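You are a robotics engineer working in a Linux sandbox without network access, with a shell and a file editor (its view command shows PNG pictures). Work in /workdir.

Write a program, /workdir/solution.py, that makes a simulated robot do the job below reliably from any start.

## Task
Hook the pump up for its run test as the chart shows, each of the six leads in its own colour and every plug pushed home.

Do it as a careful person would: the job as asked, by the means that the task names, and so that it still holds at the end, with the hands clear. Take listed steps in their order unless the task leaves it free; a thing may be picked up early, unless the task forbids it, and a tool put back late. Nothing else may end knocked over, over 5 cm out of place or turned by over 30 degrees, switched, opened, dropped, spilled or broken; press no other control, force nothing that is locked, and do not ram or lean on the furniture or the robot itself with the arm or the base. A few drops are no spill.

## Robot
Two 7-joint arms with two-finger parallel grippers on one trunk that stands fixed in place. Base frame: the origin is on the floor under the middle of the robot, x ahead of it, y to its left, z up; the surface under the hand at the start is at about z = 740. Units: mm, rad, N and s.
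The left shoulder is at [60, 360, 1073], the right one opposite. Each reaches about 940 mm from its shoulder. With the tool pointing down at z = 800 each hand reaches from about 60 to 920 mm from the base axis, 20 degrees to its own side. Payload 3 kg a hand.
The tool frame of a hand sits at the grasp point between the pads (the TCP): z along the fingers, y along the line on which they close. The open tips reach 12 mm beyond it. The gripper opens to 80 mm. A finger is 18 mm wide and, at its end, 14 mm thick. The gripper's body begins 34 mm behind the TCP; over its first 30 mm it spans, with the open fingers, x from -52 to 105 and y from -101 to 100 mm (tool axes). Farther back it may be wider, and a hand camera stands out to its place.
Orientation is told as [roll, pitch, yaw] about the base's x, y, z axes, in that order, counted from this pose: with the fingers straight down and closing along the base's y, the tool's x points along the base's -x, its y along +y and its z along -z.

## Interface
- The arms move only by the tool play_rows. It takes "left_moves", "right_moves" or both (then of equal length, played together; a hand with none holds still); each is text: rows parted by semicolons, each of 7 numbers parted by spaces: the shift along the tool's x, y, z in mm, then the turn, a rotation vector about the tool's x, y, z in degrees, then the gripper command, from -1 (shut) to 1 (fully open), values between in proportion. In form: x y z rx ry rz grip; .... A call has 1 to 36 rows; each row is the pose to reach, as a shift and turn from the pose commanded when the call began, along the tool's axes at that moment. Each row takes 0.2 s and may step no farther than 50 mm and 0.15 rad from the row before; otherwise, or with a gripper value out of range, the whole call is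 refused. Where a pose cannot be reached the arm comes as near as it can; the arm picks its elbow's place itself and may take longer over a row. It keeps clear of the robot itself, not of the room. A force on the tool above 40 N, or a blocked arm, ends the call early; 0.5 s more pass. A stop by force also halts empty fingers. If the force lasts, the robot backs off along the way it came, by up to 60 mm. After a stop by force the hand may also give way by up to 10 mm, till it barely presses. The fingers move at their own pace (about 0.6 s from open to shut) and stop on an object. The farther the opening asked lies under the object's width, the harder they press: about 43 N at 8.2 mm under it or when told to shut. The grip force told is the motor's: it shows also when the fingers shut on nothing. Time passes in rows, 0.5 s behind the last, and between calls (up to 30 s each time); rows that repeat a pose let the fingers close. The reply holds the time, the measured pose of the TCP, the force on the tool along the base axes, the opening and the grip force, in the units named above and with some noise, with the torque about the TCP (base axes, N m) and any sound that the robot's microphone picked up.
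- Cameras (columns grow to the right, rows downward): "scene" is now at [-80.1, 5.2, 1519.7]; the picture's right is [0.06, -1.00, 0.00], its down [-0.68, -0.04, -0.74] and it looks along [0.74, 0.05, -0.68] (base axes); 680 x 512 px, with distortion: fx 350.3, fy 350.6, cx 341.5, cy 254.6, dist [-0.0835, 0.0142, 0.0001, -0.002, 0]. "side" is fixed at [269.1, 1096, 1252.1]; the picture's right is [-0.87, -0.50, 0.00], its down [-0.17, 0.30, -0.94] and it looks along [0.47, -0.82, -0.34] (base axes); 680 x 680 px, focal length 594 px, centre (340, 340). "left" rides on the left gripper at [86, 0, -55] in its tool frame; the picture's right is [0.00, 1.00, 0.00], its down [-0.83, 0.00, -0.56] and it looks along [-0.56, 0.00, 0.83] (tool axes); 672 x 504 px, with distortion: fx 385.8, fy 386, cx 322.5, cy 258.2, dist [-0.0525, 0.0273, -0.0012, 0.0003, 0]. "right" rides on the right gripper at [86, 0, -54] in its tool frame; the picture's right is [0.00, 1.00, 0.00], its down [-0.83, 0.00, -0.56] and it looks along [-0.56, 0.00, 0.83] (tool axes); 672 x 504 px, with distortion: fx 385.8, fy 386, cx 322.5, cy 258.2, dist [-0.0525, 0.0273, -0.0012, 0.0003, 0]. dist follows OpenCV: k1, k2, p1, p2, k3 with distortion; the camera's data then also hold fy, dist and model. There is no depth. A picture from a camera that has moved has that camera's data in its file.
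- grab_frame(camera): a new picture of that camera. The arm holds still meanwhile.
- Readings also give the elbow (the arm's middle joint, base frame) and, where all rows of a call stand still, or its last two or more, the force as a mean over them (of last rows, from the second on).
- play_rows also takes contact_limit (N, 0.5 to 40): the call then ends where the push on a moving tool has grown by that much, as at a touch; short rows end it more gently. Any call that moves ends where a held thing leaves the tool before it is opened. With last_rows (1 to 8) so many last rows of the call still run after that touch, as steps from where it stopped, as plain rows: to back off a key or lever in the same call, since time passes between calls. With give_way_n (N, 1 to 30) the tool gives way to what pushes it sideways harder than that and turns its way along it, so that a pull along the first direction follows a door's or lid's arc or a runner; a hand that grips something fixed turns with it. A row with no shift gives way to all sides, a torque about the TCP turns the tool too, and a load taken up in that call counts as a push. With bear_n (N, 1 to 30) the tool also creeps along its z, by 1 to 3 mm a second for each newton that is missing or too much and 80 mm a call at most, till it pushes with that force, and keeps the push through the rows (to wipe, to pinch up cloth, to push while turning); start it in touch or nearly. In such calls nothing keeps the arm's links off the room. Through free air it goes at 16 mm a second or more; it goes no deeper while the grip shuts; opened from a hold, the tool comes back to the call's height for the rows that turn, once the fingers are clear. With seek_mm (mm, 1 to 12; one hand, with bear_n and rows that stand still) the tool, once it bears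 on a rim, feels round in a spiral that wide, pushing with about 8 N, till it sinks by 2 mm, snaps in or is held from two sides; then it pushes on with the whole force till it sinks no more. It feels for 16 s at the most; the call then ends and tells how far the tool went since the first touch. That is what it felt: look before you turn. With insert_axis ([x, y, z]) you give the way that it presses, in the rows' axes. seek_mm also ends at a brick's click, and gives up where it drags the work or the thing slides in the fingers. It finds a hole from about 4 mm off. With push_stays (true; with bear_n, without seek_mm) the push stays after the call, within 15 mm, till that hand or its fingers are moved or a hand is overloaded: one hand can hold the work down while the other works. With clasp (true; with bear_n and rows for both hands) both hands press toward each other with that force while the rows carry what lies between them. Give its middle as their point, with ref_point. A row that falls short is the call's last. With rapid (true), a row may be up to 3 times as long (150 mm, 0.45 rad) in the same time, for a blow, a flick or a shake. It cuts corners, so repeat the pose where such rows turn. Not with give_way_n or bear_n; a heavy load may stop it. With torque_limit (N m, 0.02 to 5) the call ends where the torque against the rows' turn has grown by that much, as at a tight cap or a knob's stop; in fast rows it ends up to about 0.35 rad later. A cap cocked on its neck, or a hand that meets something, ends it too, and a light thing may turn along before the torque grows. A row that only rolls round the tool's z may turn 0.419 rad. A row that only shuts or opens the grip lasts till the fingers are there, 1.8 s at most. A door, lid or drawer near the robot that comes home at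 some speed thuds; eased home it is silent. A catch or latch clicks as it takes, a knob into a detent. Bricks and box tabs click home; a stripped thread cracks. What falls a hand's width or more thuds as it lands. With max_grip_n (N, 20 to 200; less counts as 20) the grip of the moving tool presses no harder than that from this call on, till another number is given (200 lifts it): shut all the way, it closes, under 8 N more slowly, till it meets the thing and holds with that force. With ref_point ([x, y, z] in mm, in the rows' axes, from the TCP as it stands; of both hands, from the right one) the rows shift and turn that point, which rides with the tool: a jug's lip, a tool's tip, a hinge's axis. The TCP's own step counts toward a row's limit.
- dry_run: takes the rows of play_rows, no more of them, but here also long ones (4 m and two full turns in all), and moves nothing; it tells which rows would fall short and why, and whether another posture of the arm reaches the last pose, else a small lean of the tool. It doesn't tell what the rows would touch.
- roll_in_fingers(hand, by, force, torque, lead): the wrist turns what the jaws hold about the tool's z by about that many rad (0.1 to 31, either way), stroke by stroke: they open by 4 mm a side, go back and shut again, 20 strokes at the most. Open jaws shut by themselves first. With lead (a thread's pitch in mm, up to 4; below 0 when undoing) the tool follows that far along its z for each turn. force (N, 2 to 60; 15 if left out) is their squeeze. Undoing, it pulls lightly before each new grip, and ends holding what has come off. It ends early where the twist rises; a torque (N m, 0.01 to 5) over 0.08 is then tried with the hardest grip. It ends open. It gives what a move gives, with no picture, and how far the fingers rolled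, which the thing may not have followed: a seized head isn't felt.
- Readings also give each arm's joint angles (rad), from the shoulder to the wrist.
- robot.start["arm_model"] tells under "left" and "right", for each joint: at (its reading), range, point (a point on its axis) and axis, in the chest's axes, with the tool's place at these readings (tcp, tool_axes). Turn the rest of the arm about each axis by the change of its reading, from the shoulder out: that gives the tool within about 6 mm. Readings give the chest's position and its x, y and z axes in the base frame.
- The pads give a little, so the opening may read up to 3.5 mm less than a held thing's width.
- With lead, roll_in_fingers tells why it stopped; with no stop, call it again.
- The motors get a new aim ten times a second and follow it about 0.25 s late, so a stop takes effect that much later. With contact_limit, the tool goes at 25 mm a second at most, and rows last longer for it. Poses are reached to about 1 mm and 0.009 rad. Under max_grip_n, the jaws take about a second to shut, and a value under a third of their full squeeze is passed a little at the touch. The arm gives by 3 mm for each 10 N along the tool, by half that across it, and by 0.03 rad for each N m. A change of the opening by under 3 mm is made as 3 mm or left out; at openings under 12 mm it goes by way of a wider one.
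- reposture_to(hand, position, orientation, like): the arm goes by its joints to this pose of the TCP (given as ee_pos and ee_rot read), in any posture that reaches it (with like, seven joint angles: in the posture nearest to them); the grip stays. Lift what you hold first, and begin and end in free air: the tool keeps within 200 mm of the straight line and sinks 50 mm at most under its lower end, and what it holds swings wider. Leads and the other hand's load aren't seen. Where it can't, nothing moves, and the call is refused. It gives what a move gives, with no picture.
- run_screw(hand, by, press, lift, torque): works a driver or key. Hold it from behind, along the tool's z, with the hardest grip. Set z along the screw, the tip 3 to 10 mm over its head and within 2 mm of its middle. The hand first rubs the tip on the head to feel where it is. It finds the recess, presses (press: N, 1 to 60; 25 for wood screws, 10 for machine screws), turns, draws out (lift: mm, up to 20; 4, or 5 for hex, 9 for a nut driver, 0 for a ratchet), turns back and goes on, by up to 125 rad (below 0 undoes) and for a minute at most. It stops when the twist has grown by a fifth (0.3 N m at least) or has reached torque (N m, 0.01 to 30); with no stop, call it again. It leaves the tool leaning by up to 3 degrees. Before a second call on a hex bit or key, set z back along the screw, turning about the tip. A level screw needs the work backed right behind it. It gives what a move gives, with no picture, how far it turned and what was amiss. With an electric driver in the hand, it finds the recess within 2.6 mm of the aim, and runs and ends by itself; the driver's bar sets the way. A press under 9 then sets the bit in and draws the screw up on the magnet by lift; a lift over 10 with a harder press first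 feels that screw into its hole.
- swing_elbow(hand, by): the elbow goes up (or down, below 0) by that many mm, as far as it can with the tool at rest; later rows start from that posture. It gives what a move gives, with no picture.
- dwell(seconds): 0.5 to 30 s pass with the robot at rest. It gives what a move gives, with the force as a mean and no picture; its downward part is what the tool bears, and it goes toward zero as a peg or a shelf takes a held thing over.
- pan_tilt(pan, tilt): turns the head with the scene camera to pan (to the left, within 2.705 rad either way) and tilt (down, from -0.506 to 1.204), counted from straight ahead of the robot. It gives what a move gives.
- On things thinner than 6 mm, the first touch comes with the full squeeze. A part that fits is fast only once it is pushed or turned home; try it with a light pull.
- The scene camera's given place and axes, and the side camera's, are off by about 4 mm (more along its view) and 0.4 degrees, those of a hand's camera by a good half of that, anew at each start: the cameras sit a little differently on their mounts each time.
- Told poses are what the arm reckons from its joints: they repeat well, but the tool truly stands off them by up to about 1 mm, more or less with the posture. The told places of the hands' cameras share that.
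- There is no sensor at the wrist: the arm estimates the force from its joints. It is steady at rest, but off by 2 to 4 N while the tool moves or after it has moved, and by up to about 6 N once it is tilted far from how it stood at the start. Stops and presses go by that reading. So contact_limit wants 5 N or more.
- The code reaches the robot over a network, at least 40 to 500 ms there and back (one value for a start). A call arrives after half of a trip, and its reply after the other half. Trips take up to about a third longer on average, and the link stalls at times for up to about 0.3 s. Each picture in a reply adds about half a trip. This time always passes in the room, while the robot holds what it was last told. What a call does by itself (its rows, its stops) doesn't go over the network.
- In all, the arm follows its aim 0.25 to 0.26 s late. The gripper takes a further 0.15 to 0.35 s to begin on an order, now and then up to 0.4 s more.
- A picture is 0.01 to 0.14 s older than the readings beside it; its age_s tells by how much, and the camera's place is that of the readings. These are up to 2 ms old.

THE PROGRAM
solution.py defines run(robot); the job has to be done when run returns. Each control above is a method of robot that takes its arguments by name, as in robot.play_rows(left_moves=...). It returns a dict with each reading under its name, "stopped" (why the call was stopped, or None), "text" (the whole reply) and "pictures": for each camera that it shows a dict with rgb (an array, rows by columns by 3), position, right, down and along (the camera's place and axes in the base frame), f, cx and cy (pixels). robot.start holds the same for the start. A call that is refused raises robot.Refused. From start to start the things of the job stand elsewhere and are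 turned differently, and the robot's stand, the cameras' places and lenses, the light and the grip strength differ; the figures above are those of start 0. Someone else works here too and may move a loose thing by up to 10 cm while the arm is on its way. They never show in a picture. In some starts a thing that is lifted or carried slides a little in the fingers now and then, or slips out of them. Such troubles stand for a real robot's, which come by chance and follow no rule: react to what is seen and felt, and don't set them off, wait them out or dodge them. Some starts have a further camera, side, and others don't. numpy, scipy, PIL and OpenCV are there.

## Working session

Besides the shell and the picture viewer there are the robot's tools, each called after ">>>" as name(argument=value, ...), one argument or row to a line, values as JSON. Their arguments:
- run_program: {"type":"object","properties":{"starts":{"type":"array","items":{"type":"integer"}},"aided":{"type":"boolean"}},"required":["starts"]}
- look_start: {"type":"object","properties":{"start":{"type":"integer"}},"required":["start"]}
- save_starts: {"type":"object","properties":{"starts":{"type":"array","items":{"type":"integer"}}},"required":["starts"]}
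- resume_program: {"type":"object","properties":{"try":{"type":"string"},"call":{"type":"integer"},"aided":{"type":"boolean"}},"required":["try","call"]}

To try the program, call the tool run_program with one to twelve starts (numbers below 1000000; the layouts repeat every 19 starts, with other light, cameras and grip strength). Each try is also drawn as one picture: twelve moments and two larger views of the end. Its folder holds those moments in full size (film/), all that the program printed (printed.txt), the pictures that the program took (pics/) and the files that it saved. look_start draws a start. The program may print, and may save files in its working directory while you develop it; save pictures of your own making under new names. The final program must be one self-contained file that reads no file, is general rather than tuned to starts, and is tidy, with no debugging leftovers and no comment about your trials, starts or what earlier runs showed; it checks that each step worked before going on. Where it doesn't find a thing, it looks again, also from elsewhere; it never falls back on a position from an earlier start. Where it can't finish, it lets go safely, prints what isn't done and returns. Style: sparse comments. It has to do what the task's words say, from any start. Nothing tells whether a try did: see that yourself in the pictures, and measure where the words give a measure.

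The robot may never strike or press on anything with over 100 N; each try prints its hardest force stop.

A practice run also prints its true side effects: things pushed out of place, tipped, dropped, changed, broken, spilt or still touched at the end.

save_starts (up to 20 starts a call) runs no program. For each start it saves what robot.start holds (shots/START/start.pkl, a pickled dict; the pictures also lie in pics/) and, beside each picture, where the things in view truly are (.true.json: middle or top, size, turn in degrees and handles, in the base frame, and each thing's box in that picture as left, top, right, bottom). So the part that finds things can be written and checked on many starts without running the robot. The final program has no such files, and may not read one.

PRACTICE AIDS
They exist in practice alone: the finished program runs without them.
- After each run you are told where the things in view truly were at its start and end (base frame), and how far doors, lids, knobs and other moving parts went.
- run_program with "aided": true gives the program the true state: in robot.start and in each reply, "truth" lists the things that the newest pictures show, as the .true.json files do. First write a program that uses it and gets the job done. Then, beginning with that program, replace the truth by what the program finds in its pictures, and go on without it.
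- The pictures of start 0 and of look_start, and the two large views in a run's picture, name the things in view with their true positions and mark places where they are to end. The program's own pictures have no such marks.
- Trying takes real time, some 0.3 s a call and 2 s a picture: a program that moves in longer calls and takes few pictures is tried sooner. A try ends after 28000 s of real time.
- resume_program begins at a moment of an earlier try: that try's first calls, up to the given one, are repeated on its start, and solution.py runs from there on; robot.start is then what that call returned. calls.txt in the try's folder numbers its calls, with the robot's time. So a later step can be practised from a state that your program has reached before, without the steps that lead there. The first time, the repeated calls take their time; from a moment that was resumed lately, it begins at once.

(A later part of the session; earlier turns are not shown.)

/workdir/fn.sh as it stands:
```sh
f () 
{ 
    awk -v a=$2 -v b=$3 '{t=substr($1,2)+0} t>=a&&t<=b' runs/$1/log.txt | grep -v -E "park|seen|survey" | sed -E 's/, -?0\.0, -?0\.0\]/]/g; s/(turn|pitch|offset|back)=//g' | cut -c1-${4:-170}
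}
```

```bash
cd /workdir && cat src/a_base.py src/c_arm.py src/f_hands.py
```

```text
"""Hook the pump up for its run test: six leads, twelve plugs, as the chart shows."""
from collections import Counter, namedtuple
from itertools import islice

import cv2
import numpy as np
from scipy import ndimage, sparse
from scipy.sparse.csgraph import dijkstra
from scipy.spatial import KDTree
from scipy.spatial.transform import Rotation

CHART = {
    "red": ("tester L", "pump U1"),
    "blue": ("tester N", "pump U2"),
    "green": ("tester PE", "pump PE"),
    "yellow": ("tester AUX", "capacitor C1"),
    "white": ("capacitor C2", "pump Z1"),
    "black": ("tester COM", "pump Z2"),
}
COLOURS = list(CHART)
COLOUR_OF = {socket: colour for colour, sockets in CHART.items() for socket in sockets}
BENCH_Z = 740.0
HANDS = {"left": 1, "right": -1}

# The rig's frame: on the bench under the middle of the socket row, x into the boxes, y to the left.
SOCKETS = {
    "tester AUX": 266, "tester COM": 228, "tester L": 190, "tester N": 152, "tester PE": 114,
    "capacitor C1": 19, "capacitor C2": -19,
    "pump U1": -114, "pump U2": -152, "pump Z1": -190, "pump Z2": -228, "pump PE": -266,
}
SOCKET_Z, SOCKET_RADIUS = 42.0, 9.0
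BOXES, BOX_DEPTH = ((87, 293, 142), (-51, 51, 107), (-293, -87, 107)), 130  # y from, y to, height

# A plug's frame: in the middle of its hexagonal body, x toward the pin.
BODY_HALF, BODY_RADIUS, BODY_FLAT, CHAMFER = 14.0, 6.9, 6.0, 1.0
PIN_TIP, PIN_RADIUS = 30.0, 2.0
BOOT_END, BOOT_RADIUS = -22.0, 3.5
CORD_RADIUS, CORD_LENGTH = 2.0, 510.0

# The hand, in tool axes.
PAD_HALF, PAD_TIP, PAD_TOP, PAD_THICK, PAD_STEP, FINGER_THICK = 8.8, 12.0, -6.0, 9.3, 0.9, 14.0
CAMERA_AT = (85.5, 0.0, -54.5)
TOOL_DOWN = np.diag([-1.0, 1.0, -1.0])
FORWARD, _, UP = np.eye(3)


def vec(*values):
    return np.array(values, float)


def unit(v):
    return v / (np.linalg.norm(v, axis=-1, keepdims=True) + 1e-9)


def heading(direction):
    return np.degrees(np.arctan2(direction[1], direction[0]))


def toward(degrees):
    angle = np.radians(degrees)
    return np.stack([np.cos(angle), np.sin(angle), 0 * angle], -1)


def wrap(degrees):
    return (degrees + 180) % 360 - 180


def turned(yaw=0.0, pitch=0.0, roll=0.0):
    """Axes whose x has this heading and rises by pitch (degrees)."""
    return Rotation.from_euler("xyz", [roll, -pitch, yaw], degrees=True).as_matrix()


def tool_axes(yaw, pitch):
    """The hand with its camera behind and its fingers slanting ahead by pitch."""
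    return turned(yaw, pitch) @ TOOL_DOWN


class Pose(namedtuple("Pose", "p R")):
    def at(self, local):
        return np.asarray(local, float) @ self.R.T + self.p

    def local(self, points):
        return (np.asarray(points, float) - self.p) @ self.R

    def then(self, other):
        return Pose(self.at(other.p), self.R @ other.R)

    def inverse(self):
        return Pose(-self.p @ self.R, self.R.T)

    def moved(self, shift):
        return Pose(self.p + shift, self.R)

    def nudged(self, step):
        """Shifted by step[:3] and turned by step[3:], along its own axes."""
        return Pose(self.at(step[:3]), self.R @ Rotation.from_rotvec(step[3:]).as_matrix())

    def change_to(self, other):
        return np.append(self.local(other.p), Rotation.from_matrix(self.R.T @ other.R).as_rotvec())

    def swung(self, centre, rotvec):
        R = Rotation.from_rotvec(rotvec).as_matrix()
        return Pose(centre + R @ (self.p - centre), R @ self.R)


ORIGIN = Pose(np.zeros(3), np.eye(3))


# ---------------------------------------------------------------- moving the arms

DEAD_HEADING = 137  # outward, degrees: a wrist can't turn through it
FELL_SHORT = "a hand fell short of its aim"


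class Setback(Exception):
    """A step did not work; the job goes on with a fresh look."""


def padded(way, length):
    return list(way) + [way[-1]] * (length - len(way))


def camera_over(x, y, z, pitch):
    R = tool_axes(0, pitch)
    return Pose(vec(x, y, z) - R @ CAMERA_AT, R)


class Arm:
    def __init__(self, arms, name):
        self.arms, self.name, self.side = arms, name, HANDS[name]
        self.aim, self.opening = self.pose, self.gap
        self.easy_joints = self.reading("joint angles")
        self.mount_error = np.zeros(3)

    def reading(self, key):
        return self.arms.readings[f"{self.name}_{key}"]

    @property
    def pose(self):
        R = Rotation.from_euler("xyz", self.reading("ee_rot")).as_matrix() @ TOOL_DOWN
        return self.arms.frame.inverse().then(Pose(vec(*self.reading("ee_pos")), R))

    @property
    def gap(self):
        return self.reading("finger_gap")

    @property
    def force(self):
        return vec(*self.reading("force")) @ self.arms.frame.R

    @property
    def twisted(self):
        """Whether the shoulder has wound itself into a posture with less reach."""
        return abs(self.reading("joint angles")[2] - self.easy_joints[2]) > 0.9

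    @property
    def rest(self):
        return self.arms.frame.inverse().then(camera_over(385, 450 * self.side, BENCH_Z + 400, 0))

    def look(self, reply=None):
        reply = reply or self.arms.robot.grab_frame(camera=self.name)
        return View(reply["pictures"][self.name], self.arms.frame, self.pose, self.gap, self.mount_error)

    def calibrate(self, reply=None):
        """Finds how far the camera sits off its given place, from where it sees the pads."""
        view = self.look(reply)
        seen, share = align([view], pad_outline, self.pose, vec(3, 3, 3, 0.01, 0.01, 0.01), (24, 12, 5, 2))
        if share > 0.8:
            self.mount_error = self.mount_error - self.pose.local(seen.p)
        return share > 0.8

    def angles(self, pose):
        """Roll, pitch and yaw, the yaw counted the way round that the wrist goes."""
        roll, pitch, yaw = Rotation.from_matrix(pose.R @ TOOL_DOWN).as_euler("xyz", degrees=True)
        return vec(roll, pitch, self.side * (DEAD_HEADING - (DEAD_HEADING - self.side * yaw) % 360))

    def rows_along(self, way, step, turn=8):
        rows, last = [], self.aim
        for pose in way:
            shift, swing = pose.p - last.p, self.angles(pose) - self.angles(last)
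            swing = wrap(swing) if abs(wrap(swing[2])) < 20 else swing
            angle = np.linalg.norm(swing) + 0.6 * min(abs(swing[0]), abs(swing[2]))
            count = int(np.ceil(max(np.linalg.norm(shift) / step, angle / turn, 1)))
            for share in np.arange(1, count + 1) / count:
                R = Rotation.from_euler("xyz", self.angles(last) + share * swing, degrees=True).as_matrix()
                rows.append(Pose(last.p + share * shift, R @ TOOL_DOWN))
            last = pose
        return rows

    def text(self, rows):
        changes = [self.aim.change_to(row) for row in rows]
        for before, change in zip(changes, changes[1:]):
            if np.linalg.norm(change[3:] - before[3:]) > np.pi:
                change[3:] -= 2 * np.pi * unit(change[3:])
        grip = min(self.opening / 40 - 1, 1)
        return "; ".join(" ".join(f"{v:.3f}" for v in (*c[:3], *np.degrees(c[3:]), grip)) for c in changes)

    def can_go(self, way):
        """Whether the arm could follow this way with the other one at rest."""
        if any(abs(wrap(self.side * self.angles(pose)[2] - DEAD_HEADING)) < 9 for pose in way):
            return False
        idle = self.arms.other(self)
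        aside = idle.rows_along([idle.rest], 400, 50)
        rows = [self.aim] * len(aside) + self.rows_along(way, 400, 50)
        reply = self.arms.robot.dry_run(**{f"{self.name}_moves": self.text(rows),
                                           f"{idle.name}_moves": idle.text(padded(aside, len(rows)))})
        return f"{self.name} hand would fall short" not in reply

    def untwist(self):
        """Goes by its joints to its resting pose, in an easy posture."""
        self.move(self.rest)
        pose = self.arms.frame.then(self.rest)
        self.arms.call("reposture_to", hand=self.name, position=pose.p.tolist(), like=self.easy_joints,
                       orientation=Rotation.from_matrix(pose.R @ TOOL_DOWN).as_euler("xyz").tolist())
        self.aim = self.pose

    def is_at(self, pose):
        miss = pose.change_to(self.pose)
        return np.linalg.norm(miss[:3]) < 4 and np.linalg.norm(miss[3:]) < 0.05

    def move(self, *way, opening=None, step=45, **options):
        """Goes through these poses; returns why it stopped short of the last, or None."""
        self.opening = self.opening if opening is None else opening
        return self.arms.move({self: way or [self.aim]}, step, **options)

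    def go(self, *way, **options):
        stopped = self.move(*way, **options)
        if stopped:
            raise Setback(stopped)

    def set_fingers(self, opening, **options):
        self.opening = opening
        self.arms.play({self: [self.aim]}, 45, **options)

    def touch_down(self, pose, beyond):
        """Sinks to this pose and feels a little beyond it; returns how far above it the hand came to rest."""
        self.go(pose.moved((0, 0, 17)), pose.moved((0, 0, 8)), step=5, contact_limit=14)
        for limit in (5, 8):
            self.move(pose.moved((0, 0, -beyond)), step=1.3, contact_limit=limit)
            if self.pose.p[2] < pose.p[2] + 2.5:
                break
        return self.pose.p[2] - pose.p[2]

    def come_clear(self):
        """Lifts the open hand from among the leads. A cord that clings to a pad is slackened and drawn off its tip."""
        self.aim = self.pose
        for back in (6, 45, 70, 20):
            if not self.move(self.aim.moved((-back, 0, max(230 - self.aim.p[2], 40))), step=15, contact_limit=14):
                return
            x, _, z = self.aim.p
            slack = self.aim.moved(25 * unit(vec(max(-60 - x, 0), 0, min(70 - z, 0))))
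            self.move(slack, opening=max(self.opening, 50 * (z > 60)), contact_limit=14)
            if self.aim.p[2] > 80:
                tilt = Rotation.align_vectors([unit(vec(1.4, 0, -1))], [self.aim.R[:, 2]])[0].as_rotvec()
                self.move(self.aim.swung(self.aim.p, tilt), contact_limit=20)


class Arms:
    def __init__(self, robot):
        self.robot, self.readings = robot, robot.start
        self.frame = ORIGIN
        self.snapped = False
        self.both = [Arm(self, name) for name in HANDS]

    def __iter__(self):
        return iter(self.both)

    def work_in(self, frame):
        """From now on poses and pictures are told in this frame."""
        self.frame = self.frame.then(frame)
        for arm in self:
            arm.aim = frame.inverse().then(arm.aim)

    def other(self, arm):
        return self.both[arm is self.both[0]]

    def call(self, tool, **arguments):
        self.readings = getattr(self.robot, tool)(**arguments)
        self.snapped |= "snap" in self.readings["text"]
        return self.readings["stopped"]

    def play(self, ways, step, **options):
        rows = {arm: arm.rows_along(way, step) for arm, way in ways.items()}
        length = max(map(len, rows.values()))
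        for first in range(0, length, 36):
            batch = {arm: padded(way, length)[first:first + 36] for arm, way in rows.items()}
            stopped = self.call("play_rows", **{f"{a.name}_moves": a.text(r) for a, r in batch.items()}, **options)
            for arm, played in batch.items():
                arm.aim = arm.pose if stopped or "bear_n" in options else played[-1]
            if stopped:
                return stopped
        return None

    def move(self, ways, step=45, **options):
        """Moves the hands through free air, or until they touch; returns why they stopped short, or None."""
        for _ in range(2):
            stopped = self.play(ways, step, **options)
            if stopped or "contact_limit" in options or "bear_n" in options:
                return stopped
            late = {}
            for arm, way in ways.items():
                if arm.is_at(arm.aim):
                    arm.aim = arm.aim.nudged(0.25 * arm.aim.change_to(arm.pose))
                else:
                    arm.aim, late[arm] = arm.pose, way[-1:]
            if not late:
                return None
            ways = late
        return FELL_SHORT


# ---------------------------------------------------------------- handling a plug

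CARRY_X, CARRY_Z, CARRY_STEP = -118.0, 92.0, 18
HOME_DEPTH = PIN_TIP - BODY_HALF - 0.5
PROUD = HOME_DEPTH - 1.4
ARM_STIFFNESS, ARM_STIFFNESS_ACROSS = 3.2, 6.0  # N/mm
ROCKING = [(0, pitch, yaw) for pitch, yaw in ((2, 0), (3.5, 0), (0, 0), (-3.5, 0), (0, 0), (0, 2), (0, -2), (0, 0), (0, 0))]


def hover_over(tool):
    return [tool.moved((-15, 0, 165)), tool.moved((-12, 0, 50))]


def look_closely(view, colour, expected):
    """The pose of the plug that the hand hovers over, or None."""
    offsets = (0, 0, 0, 0), (4, 0, 0, 0), (-4, 0, 0, 0), (0, 0, 3, 0), (0, 0, 2, np.radians(30))
    guesses = [expected.nudged(vec(*offset, 0, 0)) for offset in offsets]
    pose, share = best_fit(view, colour, guesses, vec(2, 2, 1.3, 6, 3, 3), (12, 6, 3, 2))
    if share < 0.45:
        guesses = [expected.nudged(vec(0, aside, 0, 0, 0, turn)) for aside in (-8, 0, 8) for turn in (-0.2, 0.2)]
        if colour != "black":
            tip, (ahead, across, _) = expected.at((PIN_TIP, 0, 0)), expected.R.T
            guesses += [expected.swung(tip, np.radians(tilt) * across).moved(shift * ahead - 4 * UP)
                        for tilt in (18, 28, 38) for shift in (-6, 0, 6)]
        wider, wider_share = best_fit(view, colour, guesses, vec(3, 3, 2, 10, 5, 6), (14, 7, 3, 2))
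        if wider_share - 0.1 > share:
            pose, share = wider, wider_share - 0.1
    note("close", keep("close", view=view, pose=pose, colour=colour, expected=expected), pose, share, expected.local(pose.p))  #dev
    return pose if share > (0.4 if colour == "black" else 0.45) else None


def holds(arm, grip):
    return grip.gaps[0] < arm.gap < grip.gaps[1]


def part_cords(arm, grip, tool):
    """Wipes aside the cords that the fingertips stand on, and hovers again."""
    arm.go(arm.pose.moved((0, 0, -1.2)))
    arm.set_fingers(PARTED)
    arm.go(tool.moved((0, 0, 25)), step=13)
    arm.go(hover_over(tool)[1], opening=grip.opening, step=13)


def take_cord(arm, colour, tool):
    """Pinches the cord that the hand hovers over, near this pose."""
    view = arm.look()
    shifts = np.arange(-16, 17)[:, None] * tool.R[:, 1]
    strip = vec(*tool.p[:2], CORD_RADIUS + 1) + np.arange(-4, 5)[:, None] * np.cross(tool.R[:, 1], UP)
    profile = sample(view.feature(colour), view.project(shifts[:, None] + strip)).mean(1)
    ridge = ndimage.uniform_filter1d(profile - np.median(profile), 3) * (1 - np.linalg.norm(shifts, axis=1) / 30)
    note("cord", keep("cord", view=view, tool=tool, colour=colour), ridge.max(), ridge.argmax() - 16)  #dev
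    if ridge.max() < 0.08:
        raise Setback("the cord isn't where it was seen")
    arm.touch_down(tool.moved(shifts[ridge.argmax()]), 4)
    arm.set_fingers(0, max_grip_n=CordGrip.squeeze)
    note("pinched", arm.pose.p[2] - tool.p[2], arm.gap)  #dev
    if not holds(arm, CordGrip):
        raise Setback("the fingers didn't close on the cord")


def way_by_cord(plug, along, tool, place):
    """From the pinch on a cord up till its plug dangles, over this place, and down so that the plug lies over."""
    tail, ahead = len(plug.course) - along + plug.unseen_cord - BOOT_END, place.R[:, 0]
    R = turned(heading(ahead) - heading(plug.course[along + 7] - plug.course[along - 7])) @ tool.R
    lift, leash = (tail + 35) * UP, along - 10 if plug.anchored else np.inf
    clear = Pose(vec(plug.course[-1, 0] - 28, plug.course[-1, 1], tool.p[2]), tool.R) if plug.hanging else tool
    landing = [Pose(place.p - (15 + back * tail) * ahead + height * lift + 20 * (1 - height) * UP, R)
               for back, height in ((0, 1), (0.55, 0.62), (0.9, 0))]
    way = [clear.moved(40 * UP), clear.moved(lift), *landing]
    slack = [min(leash - np.linalg.norm(pose.p - plug.other_end), 0) for pose in way]
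    return [tool.moved(25 * UP)] + [pose.moved(s * unit(pose.p - plug.other_end)) for pose, s in zip(way, slack)]


def put_down(arm, pose, opening):
    arm.go(pose.moved((0, 0, 35)), step=CARRY_STEP)
    arm.touch_down(pose, 1)
    arm.set_fingers(opening)
    arm.go(arm.aim.moved((0, 0, 25)), arm.aim.moved((-12, 0, 90)))


def look_without_background(arm):
    """The median of pictures from three places, which keeps only what the hand carries."""
    start, pictures = arm.aim, []
    for shift in (-30, 12, 20), (-24, -12, 36), (-4, 0, 9):
        arm.go(start.moved(shift), step=14)
        view = arm.look()
        pictures.append(view.rgb)
    view.rgb = np.median(pictures, 0)
    return view


def see_in_hand(arm, view, colour, held, anew):
    """The pose of the gripped plug in the hand, or None if the picture doesn't show it well."""
    if not holds(arm, SideGrip):
        raise Setback("the plug slipped out")
    pose = view.tool.then(held)
    guesses = [pose]
    if anew:
        across = view.tool.R[:, 1]
        level = turned(heading(across) - 90, np.degrees(np.arcsin(pose.R[2, 0])), 30 if arm.gap < 11.4 else 0)
        pose = Pose(pose.p - across * view.tool.local(pose.p)[1], level)
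        pivot = pose.at((-8, 0, 0))
        guesses = [pose.swung(pivot, -np.radians(tilt) * across).moved((0, 0, drop))
                   for drop in (0, -2.5) for tilt in (0, 7, -7, 14)]
    if colour == "black":
        pose, share = fit_black_from_behind(view, pose)
    else:
        pose, share = best_fit(view, colour, guesses, vec(1, 0.5, 1.2, 4, 4, 1.2), (7, 4, 2, 2))
    note("held", keep("held", view=view, pose=pose, colour=colour), pose, share, "gap", arm.gap, truth_near(arm.arms, colour, pose.p))  #dev
    return view.tool.inverse().then(pose) if share > (0.33 if colour == "black" else 0.42) else None


def sits_well(held):
    return held is not None and 19 < pitch_of(lined_up(held, np.zeros(3), 0)) < 47


def lined_up(held, mouth, depth):
    """The tool pose that has the held plug's pin on the socket's axis, this deep."""
    R = tool_axes(0, 30)
    axis = R @ held.R[:, 0]
    R = turned(0, -np.degrees(np.arcsin(axis[2]))) @ turned(-heading(axis)) @ R
    return Pose(mouth + (depth, 0, 0) - R @ held.at((PIN_TIP, 0, 0)), R)


def pitch_of(tool):
    return np.degrees(np.arcsin(np.clip(-tool.R[2, 0], -1, 1)))


def depth_allowed(held, socket):
    """How deep the pin can go before the hand itself would meet the box."""
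    points = lined_up(held, mouth_of(socket), 0).at(np.vstack([hand_points(14), fingertip_points(14)]))
    return -points[points[:, 2] < box_of(socket)[2] + 2, 0].max() - 1.5


def depth_in_socket(view, colour, mouth):
    """How deep the picture shows a plug in this socket, and how well it bears that out."""
    guesses = [Pose(mouth + (depth - PIN_TIP, 0, 0), turned(0, 0, roll)) for depth in (HOME_DEPTH, 11, 6) for roll in (0, 30)]
    pose, share = best_fit(view, colour, guesses, vec(2.5, 1, 0.2, 10, 1, 2), (5, 3, 2))
    return pose.at((PIN_TIP, 0, 0))[0] - mouth[0], share


class Push:
    """Pushing a held plug into its socket."""

    def __init__(self, arm, held, mouth):
        self.arm, self.held, self.mouth = arm, held, mouth
        self.free_force = arm.force[0]
        arm.arms.snapped = False

    @property
    def depth(self):
        return self.arm.pose.then(self.held).at((PIN_TIP, 0, 0))[0] - self.mouth[0]

    @property
    def force(self):
        return self.free_force - self.arm.force[0]

    def to(self, depth, limit):
        self.arm.move(self.arm.aim.moved((depth - self.depth - max(self.force, 0) / ARM_STIFFNESS, 0, 0)),
                      step=1.6, contact_limit=limit)
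        note("push", depth, limit, "->", self.depth, "F", self.force, "snap", self.arm.arms.snapped)  #dev

    def bear(self, force, turns=((0, 0, 0),) * 9, **options):
        """Bears on the plug with this force, turning it about the socket's mouth by these angles."""
        start = self.arm.aim
        self.arm.move(*(start.swung(self.mouth, turn) for turn in np.radians(turns)),
                      bear_n=force, insert_axis=start.R[0].tolist(), **options)
        note("bear", force, options, "->", self.depth, "F", self.force, self.arm.force, "snap", self.arm.arms.snapped)  #dev

    def start(self, depth):
        """Gets the pin into the hole; tells whether it is in."""
        self.to(depth, 9)
        stuck = self.depth
        if 1 < stuck < depth - 4:
            self.bear(9, ROCKING)
            return self.depth > max(4.5, stuck + 0.5)
        return stuck > 4.5

    def finish(self):
        """Pushes the plug home, harder and harder till it snaps in or slides in the fingers."""
        self.to(HOME_DEPTH + 5, 30)
        for force in (14, 22, 30):
            if not self.arm.arms.snapped and self.force < force - 3 and self.depth < HOME_DEPTH + 2.5:
                self.bear(force, give_way_n=2)
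        if not self.arm.arms.snapped and self.depth < HOME_DEPTH - 2:
            self.ease(14)
            self.bear(20, ROCKING)
        return self.arm.arms.snapped

    def ease(self, force):
        if self.force > force:
            self.arm.arms.play({self.arm: [self.arm.aim.moved(((force - self.force) / ARM_STIFFNESS, 0, 0))]}, 45)

    def let_go(self):
        self.ease(5)
        self.arm.set_fingers(SIDE_OPENING)
        self.arm.aim = self.arm.pose


def grip_in_socket(arm, mouth, depth):
    """Takes a deep grip on a plug in its socket, ready for a push; None if there is no plug."""
    plug = Pose(mouth + (depth - PIN_TIP, 0, 0), np.eye(3))
    tool = Pose(plug.p + (-5.5, 0, 3), tool_axes(0, 38))
    arm.go(tool.moved((-3, 0, 7)), tool, opening=SIDE_OPENING, step=15)
    push, free = Push(arm, arm.pose.inverse().then(plug), mouth), arm.force
    arm.set_fingers(0, max_grip_n=SideGrip.squeeze)
    note("regrip", depth, arm.gap, arm.force - free)  #dev
    if not holds(arm, SideGrip):
        push.let_go()
        return None
    arm.go(arm.aim.moved(np.clip((arm.force - free) * (0, 1, 1) / ARM_STIFFNESS_ACROSS, -3, 3)))
    return push


def pull_and_shed(arm):
    """Draws the gripped plug out and tips it, so that a cord that was caught on its pin slides off."""
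    arm.go(arm.aim.moved((-24, 0, 0)), step=2)
    drawn = arm.aim.moved((-40, 0, 8))
    arm.go(drawn, Pose(drawn.p, tool_axes(0, -5)), Pose(drawn.p + (-15, 0, 45), tool_axes(0, -5)),
           drawn.moved((-15, 0, 45)), step=12)


def back_away(arm):
    arm.go(arm.aim.moved((-8, 0, 14)), arm.aim.moved((-35, 0, 70)), step=25)
```

```bash
cd /workdir && . ./fn.sh; echo 48; f 025_start48 170 300 170; echo 19; f 025_start19 740 800 170; echo 22; f 025_start22 55 110 170
```

```text
48
[176s c202] RELAY  red left [-14.5, 144.0, 6.0][65.3] to [-215.0, 156.0, 6.0][84.0] EndGrip(-78, 34, -3)
[183s c205] close 15 [-14.3, 145.3, 6.3][63.5, -0.6, 0.3] 0.89 [1.2, 0.3, 0.3]
[188s c207] touch 1.71 [-25.0, 148.0, 17.3][165.5, -34.0, -180.0]
[190s c208] took EndGrip(-78, 34, -3) rest 1.71 z 2.91 gap 0.00 
[190s c208] SETBACK the fingers didn't close on the plug
[203s c227] RELAY  red left [-12.0, 151.5, 6.0][70.7] to [-215.0, 156.0, 6.0][84.0] EndGrip(-84, 35.3, -5)
[210s c230] close 17 [-11.2, 153.2, 5.9][69.4, -0.4, -2.4] 0.86 [1.8, -0.2, -0.1]
[216s c233] touch 5.13 [-23.7, 156.5, 15.5][165.4, -35.3, 180.0]
[218s c234] took EndGrip(-84, 35.3, -5) rest 5.13 z 5.23 gap 0.00 above
[218s c234] SETBACK the fingers didn't close on the plug
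[232s c253] RELAY  red left [-12.1, 151.9, 6.0][70.7] to [-215.0, 156.0, 6.0][84.0] EndGrip(-84, 35.3, -5)
[239s c256] close 19 [-11.5, 152.9, 6.2][69.0, -0.6, -3.0] 0.84 [1.1, -0.3, 0.2]
[245s c259] touch 4.76 [-23.9, 156.2, 15.8][165.0, -35.3, 180.0]
[246s c260] took EndGrip(-84, 35.3, -5) rest 4.76 z 5.96 gap 0.00 
[246s c260] SETBACK the fingers didn't close on the plug
[260s c284] RELAY tug red right [-120.5, -378.3, 6.0][-91.2] to [-119.0, -480.0, 6.0][-84.0] SideGrip(180, 0, 0)
[269s c287] close 21 [-120.5, -378.5, 6.8][-91.4, 0.8, 1.1] 1.00 [0.3, -0.1, 0.8]
[274s c289] touch 0.10 [-120.5, -378.5, 12.0][-91.4, -0.0, -180.0]
[275s c290] took SideGrip(180, 0, 0) rest 0.10 z 0.20 gap 12.50 
[290s c315] LIFT red left pinch [-75.6, 20.8, 14.3][-145.9, -20.0, -180.0] 490 of 506 + 0 to [-215.0, 36.0, 6.0][84.0] via [-75.6, 20.8, 54.3][-145.9, -20.0, -180.0] [-75
[299s c319] cord 23 0.99 -2
19
[744s c487] DONE tester N True
[746s c494] RELAY  green left [-116.8, 197.9, 6.0][172.7] to [-179.0, 324.0, 6.0][84.0] SideGrip(180, 0, 0)
[755s c497] close 51 [-117.6, 198.6, 5.0][176.2, 0.9, -15.3] 0.54 [0.9, -0.6, -1.0]
[761s c499] touch 0.31 [-117.6, 198.6, 12.0][176.2, -0.0, 180.0]
[763s c500] took SideGrip(180, 0, 0) rest 0.31 z 0.31 gap 12.80 
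[771s c503] SETBACK stopped in row 6 (left hand): the force on the tool changed by as much as was asked; the commanded pose now lies on the row's line, as far along as th
[787s c509] PLUG IN green tester PE left [-174.7, 324.4, 6.0][117.9] SkewGrip(np.float64(-22.88265308753327), 33, 11) crowded
[798s c513] close 53 [-176.1, 321.8, 8.1][117.6, -1.2, 31.6] 0.89 [-1.6, 2.5, 2.1]
22
[60s c77] RELAY  red left [-20.3, 122.9, 6.0][72.9] to [-179.0, 240.0, 6.0][84.0] EndGrip(-90, 34, -3)
[69s c81] close 7 [-21.5, 122.7, 6.7][70.8, -1.4, -1.4] 0.95 [-0.5, 1.1, 0.7]
[74s c83] touch 1.63 [-32.0, 126.4, 17.7][160.8, -34.0, 180.0]
[76s c84] took EndGrip(-90, 34, -3) rest 1.63 z 2.63 gap 0.00 
[76s c84] SETBACK the fingers didn't close on the plug
[90s c101] RELAY  blue right [-12.0, -125.0, 6.0][-88.3] to [-155.0, -108.0, 6.0][-55.0] EndGrip(90, 34, -3)
[98s c105] close 9 [-15.1, -126.1, 6.7][-87.5, -0.2, 62.6] 0.94 [1.0, -3.2, 0.7]
[104s c107] touch -1.19 [-26.2, -126.6, 17.7][-177.5, -34.0, -180.0]
[105s c108] took EndGrip(90, 34, -3) rest -1.19 z -0.99 gap 26.80 
```

```bash
cd /workdir && cat src/d_bench.py src/e_grips.py
```

```text
# ---------------------------------------------------------------- the bench from above (rig frame, 1 mm cells)

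MAP_FROM, MAP_SHAPE, MAP_Z = vec(-330, -640), (420, 1280), 4.0
CELLS = np.dstack([*(np.indices(MAP_SHAPE) + MAP_FROM[:, None, None]), np.full(MAP_SHAPE, MAP_Z)])
HUES = {"red": (1.8, 0.48, 0.43), "blue": (0.49, 0.92, 1.67), "green": (0.48, 1.35, 0.7), "yellow": (2, 1.6, 0.53)}
LAID_LENGTH = CORD_LENGTH - 25  # of a cord that hangs from a socket, as seen from above
RIG_PARTS = [cuboid((0, BOX_DEPTH), (a, b), (0, h)) for a, b, h in BOXES] + [cuboid((4, BOX_DEPTH), (-312, 312), (0, 20))]


class Plug:
    """A loose plug: where it lies or its cord is lost from sight, where it belongs and how its cord runs."""

    def __init__(self, colour, pose, seen=True, unseen_cord=0, hanging=False):
        self.colour, self.pose, self.seen, self.unseen_cord, self.hanging = colour, pose, seen, unseen_cord, hanging
        self.socket = self.twin = self.other_end = self.anchored = self.course = None
        self.arm = self.grip = self.crowded = None

    @property
    def boot(self):
        return self.pose.at((BOOT_END, 0, 0))

    @property
    def near_boxes(self):
        """Whether it must be moved before leads hang over it."""
        return self.seen and self.pose.p[0] > -107 and self.grip is None

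    def foreseen(self):
        """Roughly where the moved part of its cord will lie once it is plugged in, and how far that drags its twin."""
        start, end = self.other_end * (1, 1, 0), vec(-38, SOCKETS[self.socket], 0)
        leaving = -FORWARD if self.anchored else unit(self.boot * (1, 1, 0) - start)
        t = np.linspace(0, 1, 30)[:, None]
        for share in range(0, 460, 10):
            kept = 0 if self.anchored else share
            first = start + kept * leaving
            swing = 20 + (share if self.anchored else 0.5 * min(np.linalg.norm(end - first), 250))
            course = first + (end - first) * t * t * (3 - 2 * t) + 3 * swing * t * (1 - t) * ((1 - t) * leaving - t * FORWARD)
            excess = kept + np.linalg.norm(np.diff(course, axis=0), axis=1).sum() - LAID_LENGTH
            if excess > 0:
                break
        return course, excess * leaving * (share == 0 and not self.anchored)


def exposure(places):
    """How surely other leads, once plugged in, would hem in a plug that lies here: from 0 to 2."""
    x, y = places[..., 0], np.abs(places[..., 1])
    return (1 - ramp(y, 150, 320)) * (0.6 + 0.4 * ramp(x, -215, -190)) + ramp(x, -165, -100) * (1 - ramp(y, 320, 380))


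def cell_of(points):
    cells = np.rint(np.asarray(points)[..., :2] - MAP_FROM).astype(int)
    return np.clip(cells[..., 0], 0, MAP_SHAPE[0] - 1), np.clip(cells[..., 1], 0, MAP_SHAPE[1] - 1)


def paint(layer, points, value):
    corners = np.clip(np.rint(points[:, :2] - MAP_FROM), -5000, 5000).astype(np.int32)[:, ::-1]
    cv2.fillConvexPoly(layer, cv2.convexHull(corners), value)


def grown(layer, radius):
    return cv2.dilate(layer, disc(2 * radius + 1))


def ramp(values, low, high):
    return np.clip((values - low) / (high - low), 0, 1)


def crisp(response, least):
    """1 inside things that give this response, 0 on their blurred fringe and elsewhere."""
    peak = grown(np.maximum(response, 1e-3), 4)
    return ramp(response / peak, 0.45, 0.7) * ramp(response, least, least + 0.12)


def seen_behind(view, points):
    """Where on the map this picture shows points that stand above it."""
    return view.eye + (points - view.eye) * (view.eye[2] - MAP_Z) / np.maximum(view.eye[2] - points[:, 2:], 1)


def from_above(view, things):
    """The picture's log colours on the map's cells, and the cells that these things leave in sight."""
    uv = view.project(CELLS)
    hidden = np.zeros(MAP_SHAPE, np.uint8)
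    for part in things + [view.tool.at(part) for part in finger_parts(view.gap)]:
        paint(hidden, seen_behind(view, part), 1)
    colours = np.log(sample(cv2.GaussianBlur(view.rgb, (0, 0), 0.6), uv) + 10)
    return colours, view.shows(uv) & (grown(hidden, 1) == 0)


def find_front_edge(views):
    """The x of the bench's front edge, from its brown facing; None where it doesn't show."""
    profiles = []
    for view in views:
        colours, seen = from_above(view, [])
        brown = np.ma.array(colours[..., 0] - colours[..., 2], mask=~seen)[:200, 240:-240]
        profiles.append(np.ma.median(brown[:-5] - brown[5:], axis=1).filled(0))
    drop = ndimage.uniform_filter1d(np.mean(profiles, 0), 3)
    return MAP_FROM[0] + np.argmax(drop) + 4 if drop.max() > 0.1 else None


def find_fixtures(views):
    """Cells beside the boxes that show something large, such as the chart."""
    found = np.zeros(MAP_SHAPE, np.uint8)
    for view in views:
        colours, seen = from_above(view, RIG_PARTS)
        tint = colours - np.median(colours[seen & (CELLS[..., 0] > -220)], axis=0)
        odd = seen & (tint.mean(2) + 2 * np.ptp(tint, axis=2) > 0.4) & (CELLS[..., 0] > -150) & (np.abs(CELLS[..., 1]) > 296)
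        odd = cv2.morphologyEx(odd.astype(np.uint8), cv2.MORPH_OPEN, disc(7))
        found |= cv2.morphologyEx(cv2.morphologyEx(odd, cv2.MORPH_CLOSE, disc(13)), cv2.MORPH_OPEN, disc(27))
    count, labels, stats, _ = cv2.connectedComponentsWithStats(grown(found, 12))
    fixtures = np.zeros(MAP_SHAPE, np.uint8)
    for k in range(1, count):
        if stats[k, cv2.CC_STAT_AREA] > 5000:
            outline = CELLS[(labels == k) & (found > 0)]
            paint(fixtures, np.vstack([outline, outline + (400, 0, 0)]), 1)
    return grown(fixtures, 3) > 0


class Survey:
    """What lies where on the bench: a score for each colour in each cell, and the loose plugs."""

    def __init__(self, views, fixtures, edge, plugged):
        self.edge, self.plugged, self.on_bench = edge, plugged, CELLS[..., 0] > edge + 3
        self.lenient = len(views) > 2
        standing = [mouth_of(socket) + cuboid((-44, 0), (-9, 9), (-8, 8)) for socket in plugged]
        tint, nearest = np.zeros((*MAP_SHAPE, 3), np.float32), np.full(MAP_SHAPE, np.inf)
        self.views, self.source = views, np.zeros(MAP_SHAPE, int)
        for k, view in enumerate(views):
            colours, seen = from_above(view, RIG_PARTS + standing)
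            seen &= ~fixtures & (CELLS[..., 0] > edge - 18)
            if not seen.any():
                continue
            distance = np.where(seen, np.linalg.norm(CELLS - view.eye, axis=2), np.inf)
            better = distance < nearest
            tint[better] = (colours - self.background(colours, seen))[better]
            nearest[better], self.source[better] = distance[better], k
        self.seen = np.isfinite(nearest)
        light = tint.mean(2)
        hues = np.log(list(HUES.values()))
        along = (tint - light[..., None]) @ unit(hues - hues.mean(1, keepdims=True)).T.astype(np.float32)
        grey = 1 - ramp(along.max(2), 0.15, 0.35)
        self.scores = {name: crisp(along[..., k], 0.2) * (along.argmax(2) == k) for k, name in enumerate(HUES)}
        self.scores["white"] = crisp(light, 0.2) * grey
        self.scores["black"] = crisp(-light, 0.35) * grey
        self.dim = ramp(-light, 0.08, 0.28) * grey
        self.brass = (crisp(along[..., 3], 0.15) * (along[..., 3] > 0.8 * along.max(2))).astype(np.float32)

    @staticmethod
    def background(colours, seen):
        coarse, known = colours[2::5, 2::5], seen[2::5, 2::5]
        coarse = np.where(known[..., None], coarse, np.median(colours[seen], axis=0))
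        smooth = cv2.medianBlur((coarse * 45).astype(np.uint8), 13).astype(np.float32) / 45
        return cv2.resize(cv2.GaussianBlur(smooth, (0, 0), 1.5), MAP_SHAPE[::-1])

    def view_of(self, place):
        return self.views[self.source[cell_of(place)]]

    def likeness(self, colour, places, yaws, lenient):
        """How much like a plug of this colour each place and heading looks; if lenient, other cords may cross it."""
        own = self.scores[colour]
        body, pin_weight = (self.dim, 1.0) if colour == "black" else (own, 0.5)
        brass, c, s = self.brass, np.cos(yaws), np.sin(yaws)
        if lenient:
            others = grown(np.max([score for name, score in self.scores.items() if name != colour], 0), 1)
            body, brass = np.maximum(body, 0.6 * others), np.maximum(brass, 0.35 * others)

        def mean(layer, xs, ys):
            x, y = (grid.reshape(-1, 1) for grid in np.meshgrid(xs, ys))
            offsets = np.stack([x * c - y * s, x * s + y * c], -1)
            return layer[cell_of(places[:, None, None, :2] + offsets)].mean(1)

        along = range(-12, 13, 3)
        filled = np.minimum(mean(body, along, (-4.5, -2.5)), mean(body, along, (2.5, 4.5)))
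        pin = mean(brass, range(18, 29, 2), (-1, 0, 1)) - mean(self.brass, (35, 39), (-1, 1))
        spill = mean(own, (-10, 0, 10), (-11, 11)) + mean(own, (19, 23, 27), (-6, 6)) + mean(own, (-19, -25), (-7, 7))
        tail = mean(self.dim, (-17, -19), (-1, 1)) + mean(own, (-26, -29, -32), (-1, 0, 1))
        return (1.5 - pin_weight) * filled + pin_weight * pin + 0.25 * (tail - spill)

    def candidates(self, colour, lenient, known):
        """Plugs of this colour apart from the known ones, the most likely first."""
        body = self.dim if colour == "black" else self.scores[colour]
        likely = cv2.filter2D(body.astype(np.float32), -1, disc(11) / disc(11).sum()) > (0.52 if lenient else 0.6)
        if colour == "black":
            likely &= (cv2.dilate(self.brass, np.ones((41, 41))) > 0.8) & (CELLS[..., 0] < -8 * lenient)
        places, yaws = CELLS[::2, ::2][likely[::2, ::2]][:3000], np.radians(np.arange(0, 360, 6))
        poses = [plug.pose for plug in known]
        for _ in range(5):
            for pose in poses:
                near = np.abs(pose.local(places))
                places = places[(near[:, 0] > 24) | (near[:, 1] > 9)]
            likeness = self.likeness(colour, places, yaws, lenient) if len(places) else np.zeros(1)
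            self.notes.append((colour, round(float(likeness.max()), 2), lenient))  #dev
            if likeness.max() < (1.0 if lenient else 1.1):
                return
            at, yaw = np.unravel_index(likeness.argmax(), likeness.shape)
            poses = [Pose(vec(*places[at, :2], BODY_FLAT), turned(np.degrees(yaws[yaw])))]
            spread = vec(3, 2, 0.01, 0.01, 0.01, 5)
            fitted, share = align([self.view_of(poses[0].p)], plug_outline(colour), poses[0], spread, (4, 2.5, 2))
            self.notes.append((colour, "share", round(share, 2)))  #dev
            if share > (0.58 if lenient else 1.65 - likeness.max()):
                yield Plug(colour, fitted if share > 0.4 else poses[0])

    def find_plugs(self, colour, count):
        if colour == "black":
            _, labels, stats, _ = cv2.connectedComponentsWithStats((self.brass > 0.5).astype(np.uint8))
            self.brass[grown((stats[:, 2:4].max(1) > 30)[labels].astype(np.uint8) * (labels > 0), 1) > 0] = 0
        plugs = []
        for lenient in (False, True)[:1 + self.lenient]:
            for plug in islice(self.candidates(colour, lenient, plugs), count - len(plugs)):
                plugs.append(plug)
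                paint(self.brass, plug.pose.at(cuboid((-16, 33), (-7, 7), (0,))), 0)
                paint(self.scores["yellow"], plug.pose.at(cuboid((16, 33), (-4, 4), (0,))), 0)
        return plugs

    def trace(self, colour, start, end=None):
        """The cord's course, a point each mm, from near start to near end or to as far as it shows."""
        own = ((self.scores[colour] > 0.4) & self.on_bench)[::2, ::2]
        passable = (grown(own.astype(np.uint8), 7) > 0) | (np.abs(CELLS[::2, ::2, 0] - self.edge) < 3)
        points, on_cord = CELLS[::2, ::2][passable], own[passable]
        if not on_cord.any():
            return np.zeros((0, 3))
        pairs = KDTree(points).query_pairs(4.6, output_type="ndarray")
        length = np.linalg.norm(points[pairs[:, 0]] - points[pairs[:, 1]], axis=1)
        cost = length * np.where(on_cord[pairs].all(1), 1, 6)
        graph = sparse.coo_matrix((cost, pairs.T), shape=(len(points),) * 2)

        def nearest(place, among):
            return np.argmin(np.where(among, np.linalg.norm(points[:, :2] - place[:2], axis=1), np.inf))

        distance, before = dijkstra(graph, directed=False, indices=nearest(start, on_cord), return_predecessors=True)
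        reached, shown = np.flatnonzero(before >= 0), np.zeros(len(points))
        for k in reached[np.argsort(distance[reached])]:
            shown[k] = shown[before[k]] + np.linalg.norm(points[k] - points[before[k]]) * (1 if on_cord[k] else -0.3)
        course = [np.argmax(shown) if end is None else nearest(end, on_cord & np.isfinite(distance))]
        while before[course[-1]] >= 0:
            course.append(before[course[-1]])
        course = ndimage.gaussian_filter1d(points[course[::-1]], 1.5, axis=0, mode="nearest")
        along = np.append(0, np.cumsum(np.linalg.norm(np.diff(course, axis=0), axis=1)))
        return np.stack([np.interp(np.arange(along[-1] + 1), along, values) for values in course.T], 1)

    def lost_end(self, colour, start):
        """Stands for a plug that doesn't show: where its cord, followed from start, is lost from sight."""
        course = self.trace(colour, start)
        if len(course) < 60:
            return []
        ahead, hanging = unit(course[-1] - course[-12]), course[-1, 0] < self.edge + 15
        pose = Pose(course[-1] - BOOT_END * ahead, turned(heading(ahead)))
        return [Plug(colour, pose, False, np.clip(CORD_LENGTH - len(course), 0, 330 if hanging else 100), hanging)]

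    def loose_plugs(self):
        free = {colour: [socket for socket in CHART[colour] if socket not in self.plugged] for colour in COLOURS}
        found = {colour: self.find_plugs(colour, len(free[colour])) for colour in COLOURS}
        return [plug for colour in COLOURS for plug in self.lead_ends(colour, found[colour], free[colour])]

    def lead_ends(self, colour, plugs, free):
        """Completes a lead's plugs, and gives them its free sockets from left to right."""
        ends = [mouth_of(socket) + (-40, 0, 0) for socket in CHART[colour] if socket in self.plugged]
        ends += [plug.boot for plug in plugs]
        if len(plugs) < len(free):
            ends = ends or list(self.trace(colour, vec(-120, 0, 0))[-1:])
            plugs += self.lost_end(colour, ends[0]) if ends else []
        plugs.sort(key=lambda plug: -plug.pose.p[1])
        for plug, socket in zip(plugs, free):
            plug.socket, plug.anchored = socket, len(free) == 1
            plug.twin = next((other for other in plugs if other is not plug), None)
            plug.other_end = plug.twin.boot if plug.twin else ends[0]
            plug.course = self.trace(colour, plug.other_end, plug.boot)
        return plugs

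    def burden(self, plug):
        """How much the loose leads that lie over its cord would be disturbed if this plug were lifted."""
        cells, load = cell_of(plug.course), 0
        for colour, score in self.scores.items():
            if colour != plug.colour:
                hidden = (score[cells] > 0.5) & (self.scores[plug.colour][cells] < 0.3)
                loose = sum(socket not in self.plugged for socket in CHART[colour])
                if hidden.sum() > 3:
                    load += (0.3 + 0.35 * loose) * np.flatnonzero(hidden)[-1] / CORD_LENGTH
        return load

    notes = []  #dev


# ---------------------------------------------------------------- where a hand has room

SIDE_OPENING, END_OPENING, PARTED = 20.0, 37.0, 50.0
END_REACH = PAD_TIP + BOOT_RADIUS - 0.2
CLEAR, ON_A_CORD, THROUGH_CORDS = 1.5, 4.6, 8.2  # how deep a hand may reach into the map of heights
ALOFT = 8.0  # there, the height of cords that hang in the air or lie over a plug


def grid(x, y, z):
    return cuboid(np.atleast_1d(x), np.atleast_1d(y), np.atleast_1d(z))


def fingertip_points(opening):
    """The fingertips' lower surface and the space between them, in tool axes."""
    across = np.linspace(-1, 1, round(opening / 2 + FINGER_THICK)) * (opening / 2 + FINGER_THICK)
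    return np.vstack([grid((9, 7, 4, 0, -4, -9), across, PAD_TIP), grid((9, -9), across, (8, 3, -4))])


def hand_points(opening):
    """The rest of the hand's lower surface: finger roots, body, rear block, camera and wrist."""
    roots = [grid((-11, 11), side * (opening / 2 + out), z) for side in (1, -1) for out, z in ((20, -14), (27, -25))]
    body = grid((-19, 19), np.linspace(-104, 104, 30), (-37, -65))
    block = [grid(x, (-16, 0, 16), z) for x, z in ((-30, -45.5), (-38, -45.5), (-46, -45.5), (-53, -45.5), (-53, -84))]
    camera = [grid(x, np.linspace(-15, 15, 5), z) for x, z in ((74, -62), (83, -56), (92.5, -50), (99, -58), (110, -72))]
    wrist = [ring(z, radius, 24)[:, ::-1] for z, radius in ((-115, 86), (-150, 86), (-200, 60), (-260, 60))]
    return np.vstack([*roots, body, *block, *camera, *wrist])


def tip_height(pitch):
    """How high the TCP is when the fingertips stand on the bench."""
    return PAD_HALF * np.sin(np.radians(pitch)) + PAD_TIP * np.cos(np.radians(pitch))


class SideGrip(namedtuple("SideGrip", "turn pitch back")):
    """Along the plug, on the sides of its body, back mm behind its middle."""
    opening, squeeze, gaps, overtravel = SIDE_OPENING, 200, (9.5, 14.5), 4

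    def fitted_to(self, plug):
        """More upright for a plug whose tail is propped up."""
        tilt = np.degrees(np.arcsin(plug.R[2, 0]))
        return self._replace(pitch=max(self.pitch + tilt, 0)) if tilt < -9 and self.turn == 0 else self

    def on(self, plug):
        x, y, z = plug.at((-self.back, 0, 0))
        raised = z - BODY_FLAT if z > 14 else 0
        return Pose(vec(x, y, tip_height(self.pitch) + raised), tool_axes(heading(plug.R[:, 0]) + self.turn, self.pitch))

    def shifts_up(self, plug):
        """The way that draws the plug back from under whatever may lie on its nose, and lifts it."""
        back = -(PIN_TIP - 6 + self.back) * toward(heading(plug.R[:, 0]))
        back[0] = min(back[0], max(-130 - plug.p[0], 0))
        return [share * back + height * UP for share, height in ((0.2, 8), (0.6, 11), (1, 14), (1, 55))]


class SkewGrip(SideGrip):
    """Askew on the sides of its body: the closing fingers turn the plug into line."""

    @property
    def opening(self):
        return SIDE_OPENING + 2 + 0.3 * abs(self.turn)


class CordGrip(SideGrip):
    """On the cord, just behind the plug."""
    opening, squeeze, gaps = 17.0, 25, (0.8, 5)


class EndGrip(namedtuple("EndGrip", "turn pitch offset")):
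    """Across the plug, on the ends of its body above pin and boot: works close to the boxes."""
    opening, squeeze, gaps, overtravel = END_OPENING, 25, (24, 31), 3

    def fitted_to(self, plug):
        return self

    def on(self, plug):
        R = tool_axes(heading(plug.R[:, 0]) + self.turn, self.pitch)
        return Pose(plug.p - R @ vec(self.offset, 0, END_REACH), R)

    def shifts_up(self, plug):
        return [vec(-3, 0, 14), vec(-12, 0, 60)]


# Grips to plug in with. The tester is tall enough to meet the hand's rear block, unless the hand leans back further.
PLUGGING_GRIPS = [SideGrip(0, 29, 8), SideGrip(0, 26, 8)]
TESTER_GRIPS = [SideGrip(0, 33, 11), SideGrip(0, 30, 8), SideGrip(0, 27, 10)]

# Grips that only carry.
END_GRIPS = [EndGrip(side * 90 + skew, pitch, offset) for skew in (0, -6, 6, -12, 12)
             for pitch, offset in ((30, 4), (31, 0), (34, -3), (35.3, -5)) for side in (1, -1)]
TOP_GRIPS = [SideGrip(turn, pitch, back) for back in (0, -7, 7, -13, 13) for pitch in (0, 22) for turn in (0, 180)]
SKEW_GRIPS = [SkewGrip(side * skew, 31, back) for skew in (10, 18, 25, 31) for back in (3, 9) for side in (1, -1)]
CORD_GRIPS = [CordGrip(turn, pitch, 33) for pitch in (0, 22) for turn in (0, 180)]


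def square(grip):
    return grip._replace(turn=90 * round(grip.turn / 90))


def footprint(pose, margin=0.0):
    return pose.at(grid((BOOT_END - margin, PIN_TIP + margin), (-BODY_RADIUS - margin, BODY_RADIUS + margin), 0))


class Room:
    """The heights of what stands and lies on the bench."""

    def __init__(self, survey, plugs, plugged, fixtures):
        self.survey, self.plugs = survey, plugs
        tall = np.where(fixtures, 300, 0).astype(np.float32)
        for part in RIG_PARTS[::-1]:
            paint(tall, part, part[:, 2].max())
        for socket in plugged:
            paint(tall, mouth_of(socket) + grid((-48, -1), (-8, 8), 0), SOCKET_Z + 7)
        self.tall = np.where(grown(tall, 1) > 0, grown(tall, 1) + 3, 0)
        self.cords = {colour: (score > 0.5) & survey.on_bench for colour, score in survey.scores.items()}
        beside_others = grown(np.any([self.cords[c] for c in COLOURS if c != "black"], 0).astype(np.uint8), 2)
        self.cords["black"] &= (beside_others == 0) & (grown(self.tall, 7) < 100)
        self.cord_heights = {colour: cells * np.float32(2 * CORD_RADIUS) for colour, cells in self.cords.items()}
        for socket in plugged:
            colour = COLOUR_OF[socket]
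            hanging = self.cords[colour] & (np.linalg.norm(CELLS - mouth_of(socket), axis=2) < 135)
            self.cord_heights[colour][grown(hanging.astype(np.uint8), 1) > 0] = ALOFT

    def heights(self, without_plug=None, without_cord=None):
        low = np.max([heights for colour, heights in self.cord_heights.items() if colour != without_cord], 0)
        if without_plug:
            own = np.zeros(MAP_SHAPE, np.uint8)
            paint(own, footprint(without_plug.pose, 4), 1)
            low[(own > 0) & (self.cords[without_plug.colour] | self.cords["black"])] = 0
            paint(low, footprint(without_plug.pose, 1.5), 0)
            for x in self.covered(without_plug):
                paint(low, without_plug.pose.at(grid((x - 4, x + 4), (-12, 12), 0)), ALOFT)
        for plug in self.plugs:
            if plug is not without_plug:
                paint(low, plug.pose.at(grid((BOOT_END, PIN_TIP), (-2, 2), 0)), 9)
                paint(low, plug.pose.at(grid((-BODY_HALF, BODY_HALF), (-6, 6), 0)), 2 * BODY_FLAT)
        return np.maximum(low, self.tall)

    @staticmethod
    def intrusion(heights, tool, opening):
        """How deep (mm) the hand in this pose reaches into things."""
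        points = tool.at(np.vstack([fingertip_points(opening), hand_points(opening)]))
        under = heights[cell_of(points)]
        depth = np.sort(np.where(under > 0, under - points[:, 2], 0))
        return max(depth[-2], depth[-1] - 4, 0)

    def passable(self, rows):
        return all(self.intrusion(self.tall, row, END_OPENING) == 0 for row in rows)

    def grips_for(self, pose, grips, heights, allowed=CLEAR):
        return [g for g in grips if self.intrusion(heights, g.on(pose), g.opening) < allowed]

    def fitting_grips(self, plug, grips):
        """Those of these grips that have room at this plug, each with whether cords lie in its way."""
        heights = self.heights(plug)
        depths = {grip: self.intrusion(heights, grip.on(plug.pose), grip.opening) for grip in grips}
        return sorted(((grip, bool(depth >= CLEAR)) for grip, depth in depths.items() if depth < ON_A_CORD), key=lambda pair: pair[1])

    def ends_crossed(self, plug):
        """Whether another lead's cord crosses the plug's boot or pin."""
        cells = cell_of(plug.pose.at(grid(np.r_[-26:-13, 14:25], (-7, 7), 0)))
        return any(cord[cells].sum() > 3 for colour, cord in self.cords.items() if colour not in (plug.colour, "black"))

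    def pinches(self, plug, within):
        """Places along the plug's cord and hand poses that have room to pinch it there, from the plug back."""
        heights, course = self.heights(None, plug.colour), plug.course
        along = len(course) - 16
        while along > max(len(course) - within, 30):
            found = False
            if course[along, 0] > self.survey.edge + 14 and self.cords[plug.colour][cell_of(course[along])]:
                yaw = heading(course[along + 7] - course[along - 7])
                for turn, pitch in ((0, 0), (180, 0), (0, 22), (180, 22), (30, 20), (-30, 20), (150, 20), (-150, 20)):
                    tool = Pose(vec(*course[along, :2], tip_height(pitch)), tool_axes(yaw + turn, pitch))
                    if self.intrusion(heights, tool, CordGrip.opening + 3) < CLEAR:
                        found = True
                        yield along, tool
            along -= 40 if found else 5

    def covered(self, plug):
        """The places along a plug's body over which another lead's cord lies."""
        view, scores, along = self.survey.view_of(plug.pose.p), self.survey.scores, np.arange(-12, 13)
        on_top, beside = (cell_of(seen_behind(view, plug.pose.at(grid(x, y, BODY_FLAT / 2))))
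                          for x, y in ((along, (-2, 0, 2)), (np.arange(-26, 27), (-11, -9, 9, 11))))
        places = set()
        for score in scores.values():
            over = (score[on_top] > 0.5) & (scores[plug.colour][on_top] <= 0.5)
            if over.sum() > 6 and np.sum(score[beside] > 0.5) > 6:
                places.update(along[over.reshape(-1, 3).any(1)])
        return places

    def harm(self, plug, course):
        """How many other plugs would be hemmed in by this one in its socket, with its cord on this course."""
        if plug.anchored:
            course = np.vstack([course, course * (0.7, 1, 1)])
        harm = 0
        for neighbour in self.plugs:
            if neighbour.colour != plug.colour:
                now, then = (np.linalg.norm((run - neighbour.pose.p)[:, :2], axis=1).min(initial=99)
                             for run in (plug.course, course))
                x, y, _ = neighbour.pose.at((-25, 0, 0))
                harm += max(ramp(now, 12, 55) - ramp(then, 12, 55), 0) + 0.4 * (x > -157 and abs(y - SOCKETS[plug.socket]) < 40)
        return harm

    def overlaying(self, plug, places, ahead):
        """A cost for each of these places and directions, by how near its cord would run to other leads' plugs."""
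        bend = places - 110 * ahead
        trail = np.concatenate([np.linspace(places - 25 * ahead, bend, 10), np.linspace(bend, plug.other_end, 36)[:24]])
        cost = np.zeros(len(places))
        for neighbour in self.plugs:
            if neighbour.colour != plug.colour:
                nearest = np.linalg.norm((trail - neighbour.pose.p)[..., :2], axis=2).min(0)
                cost += 0.03 * np.maximum(32 - nearest, 0) + 0.08 * np.maximum(18 - nearest, 0)
        return cost

    def crowding(self, heights, places, ahead):
        """A cost for each of these places and directions, by how near other things would be to a plug there."""
        to_cord, to_plug = (ndimage.distance_transform_edt(heights < level) for level in (1, 8))
        along = places[:, None] + np.arange(-24, 31, 6)[:, None] * ahead[:, None]
        return (0.11 * np.maximum(30 - to_cord[cell_of(along[:, :7])].min(1), 0)
                + 0.4 * np.maximum(30 - to_plug[cell_of(along)].min(1), 0) + 9 * ~self.survey.seen[cell_of(places)])
```

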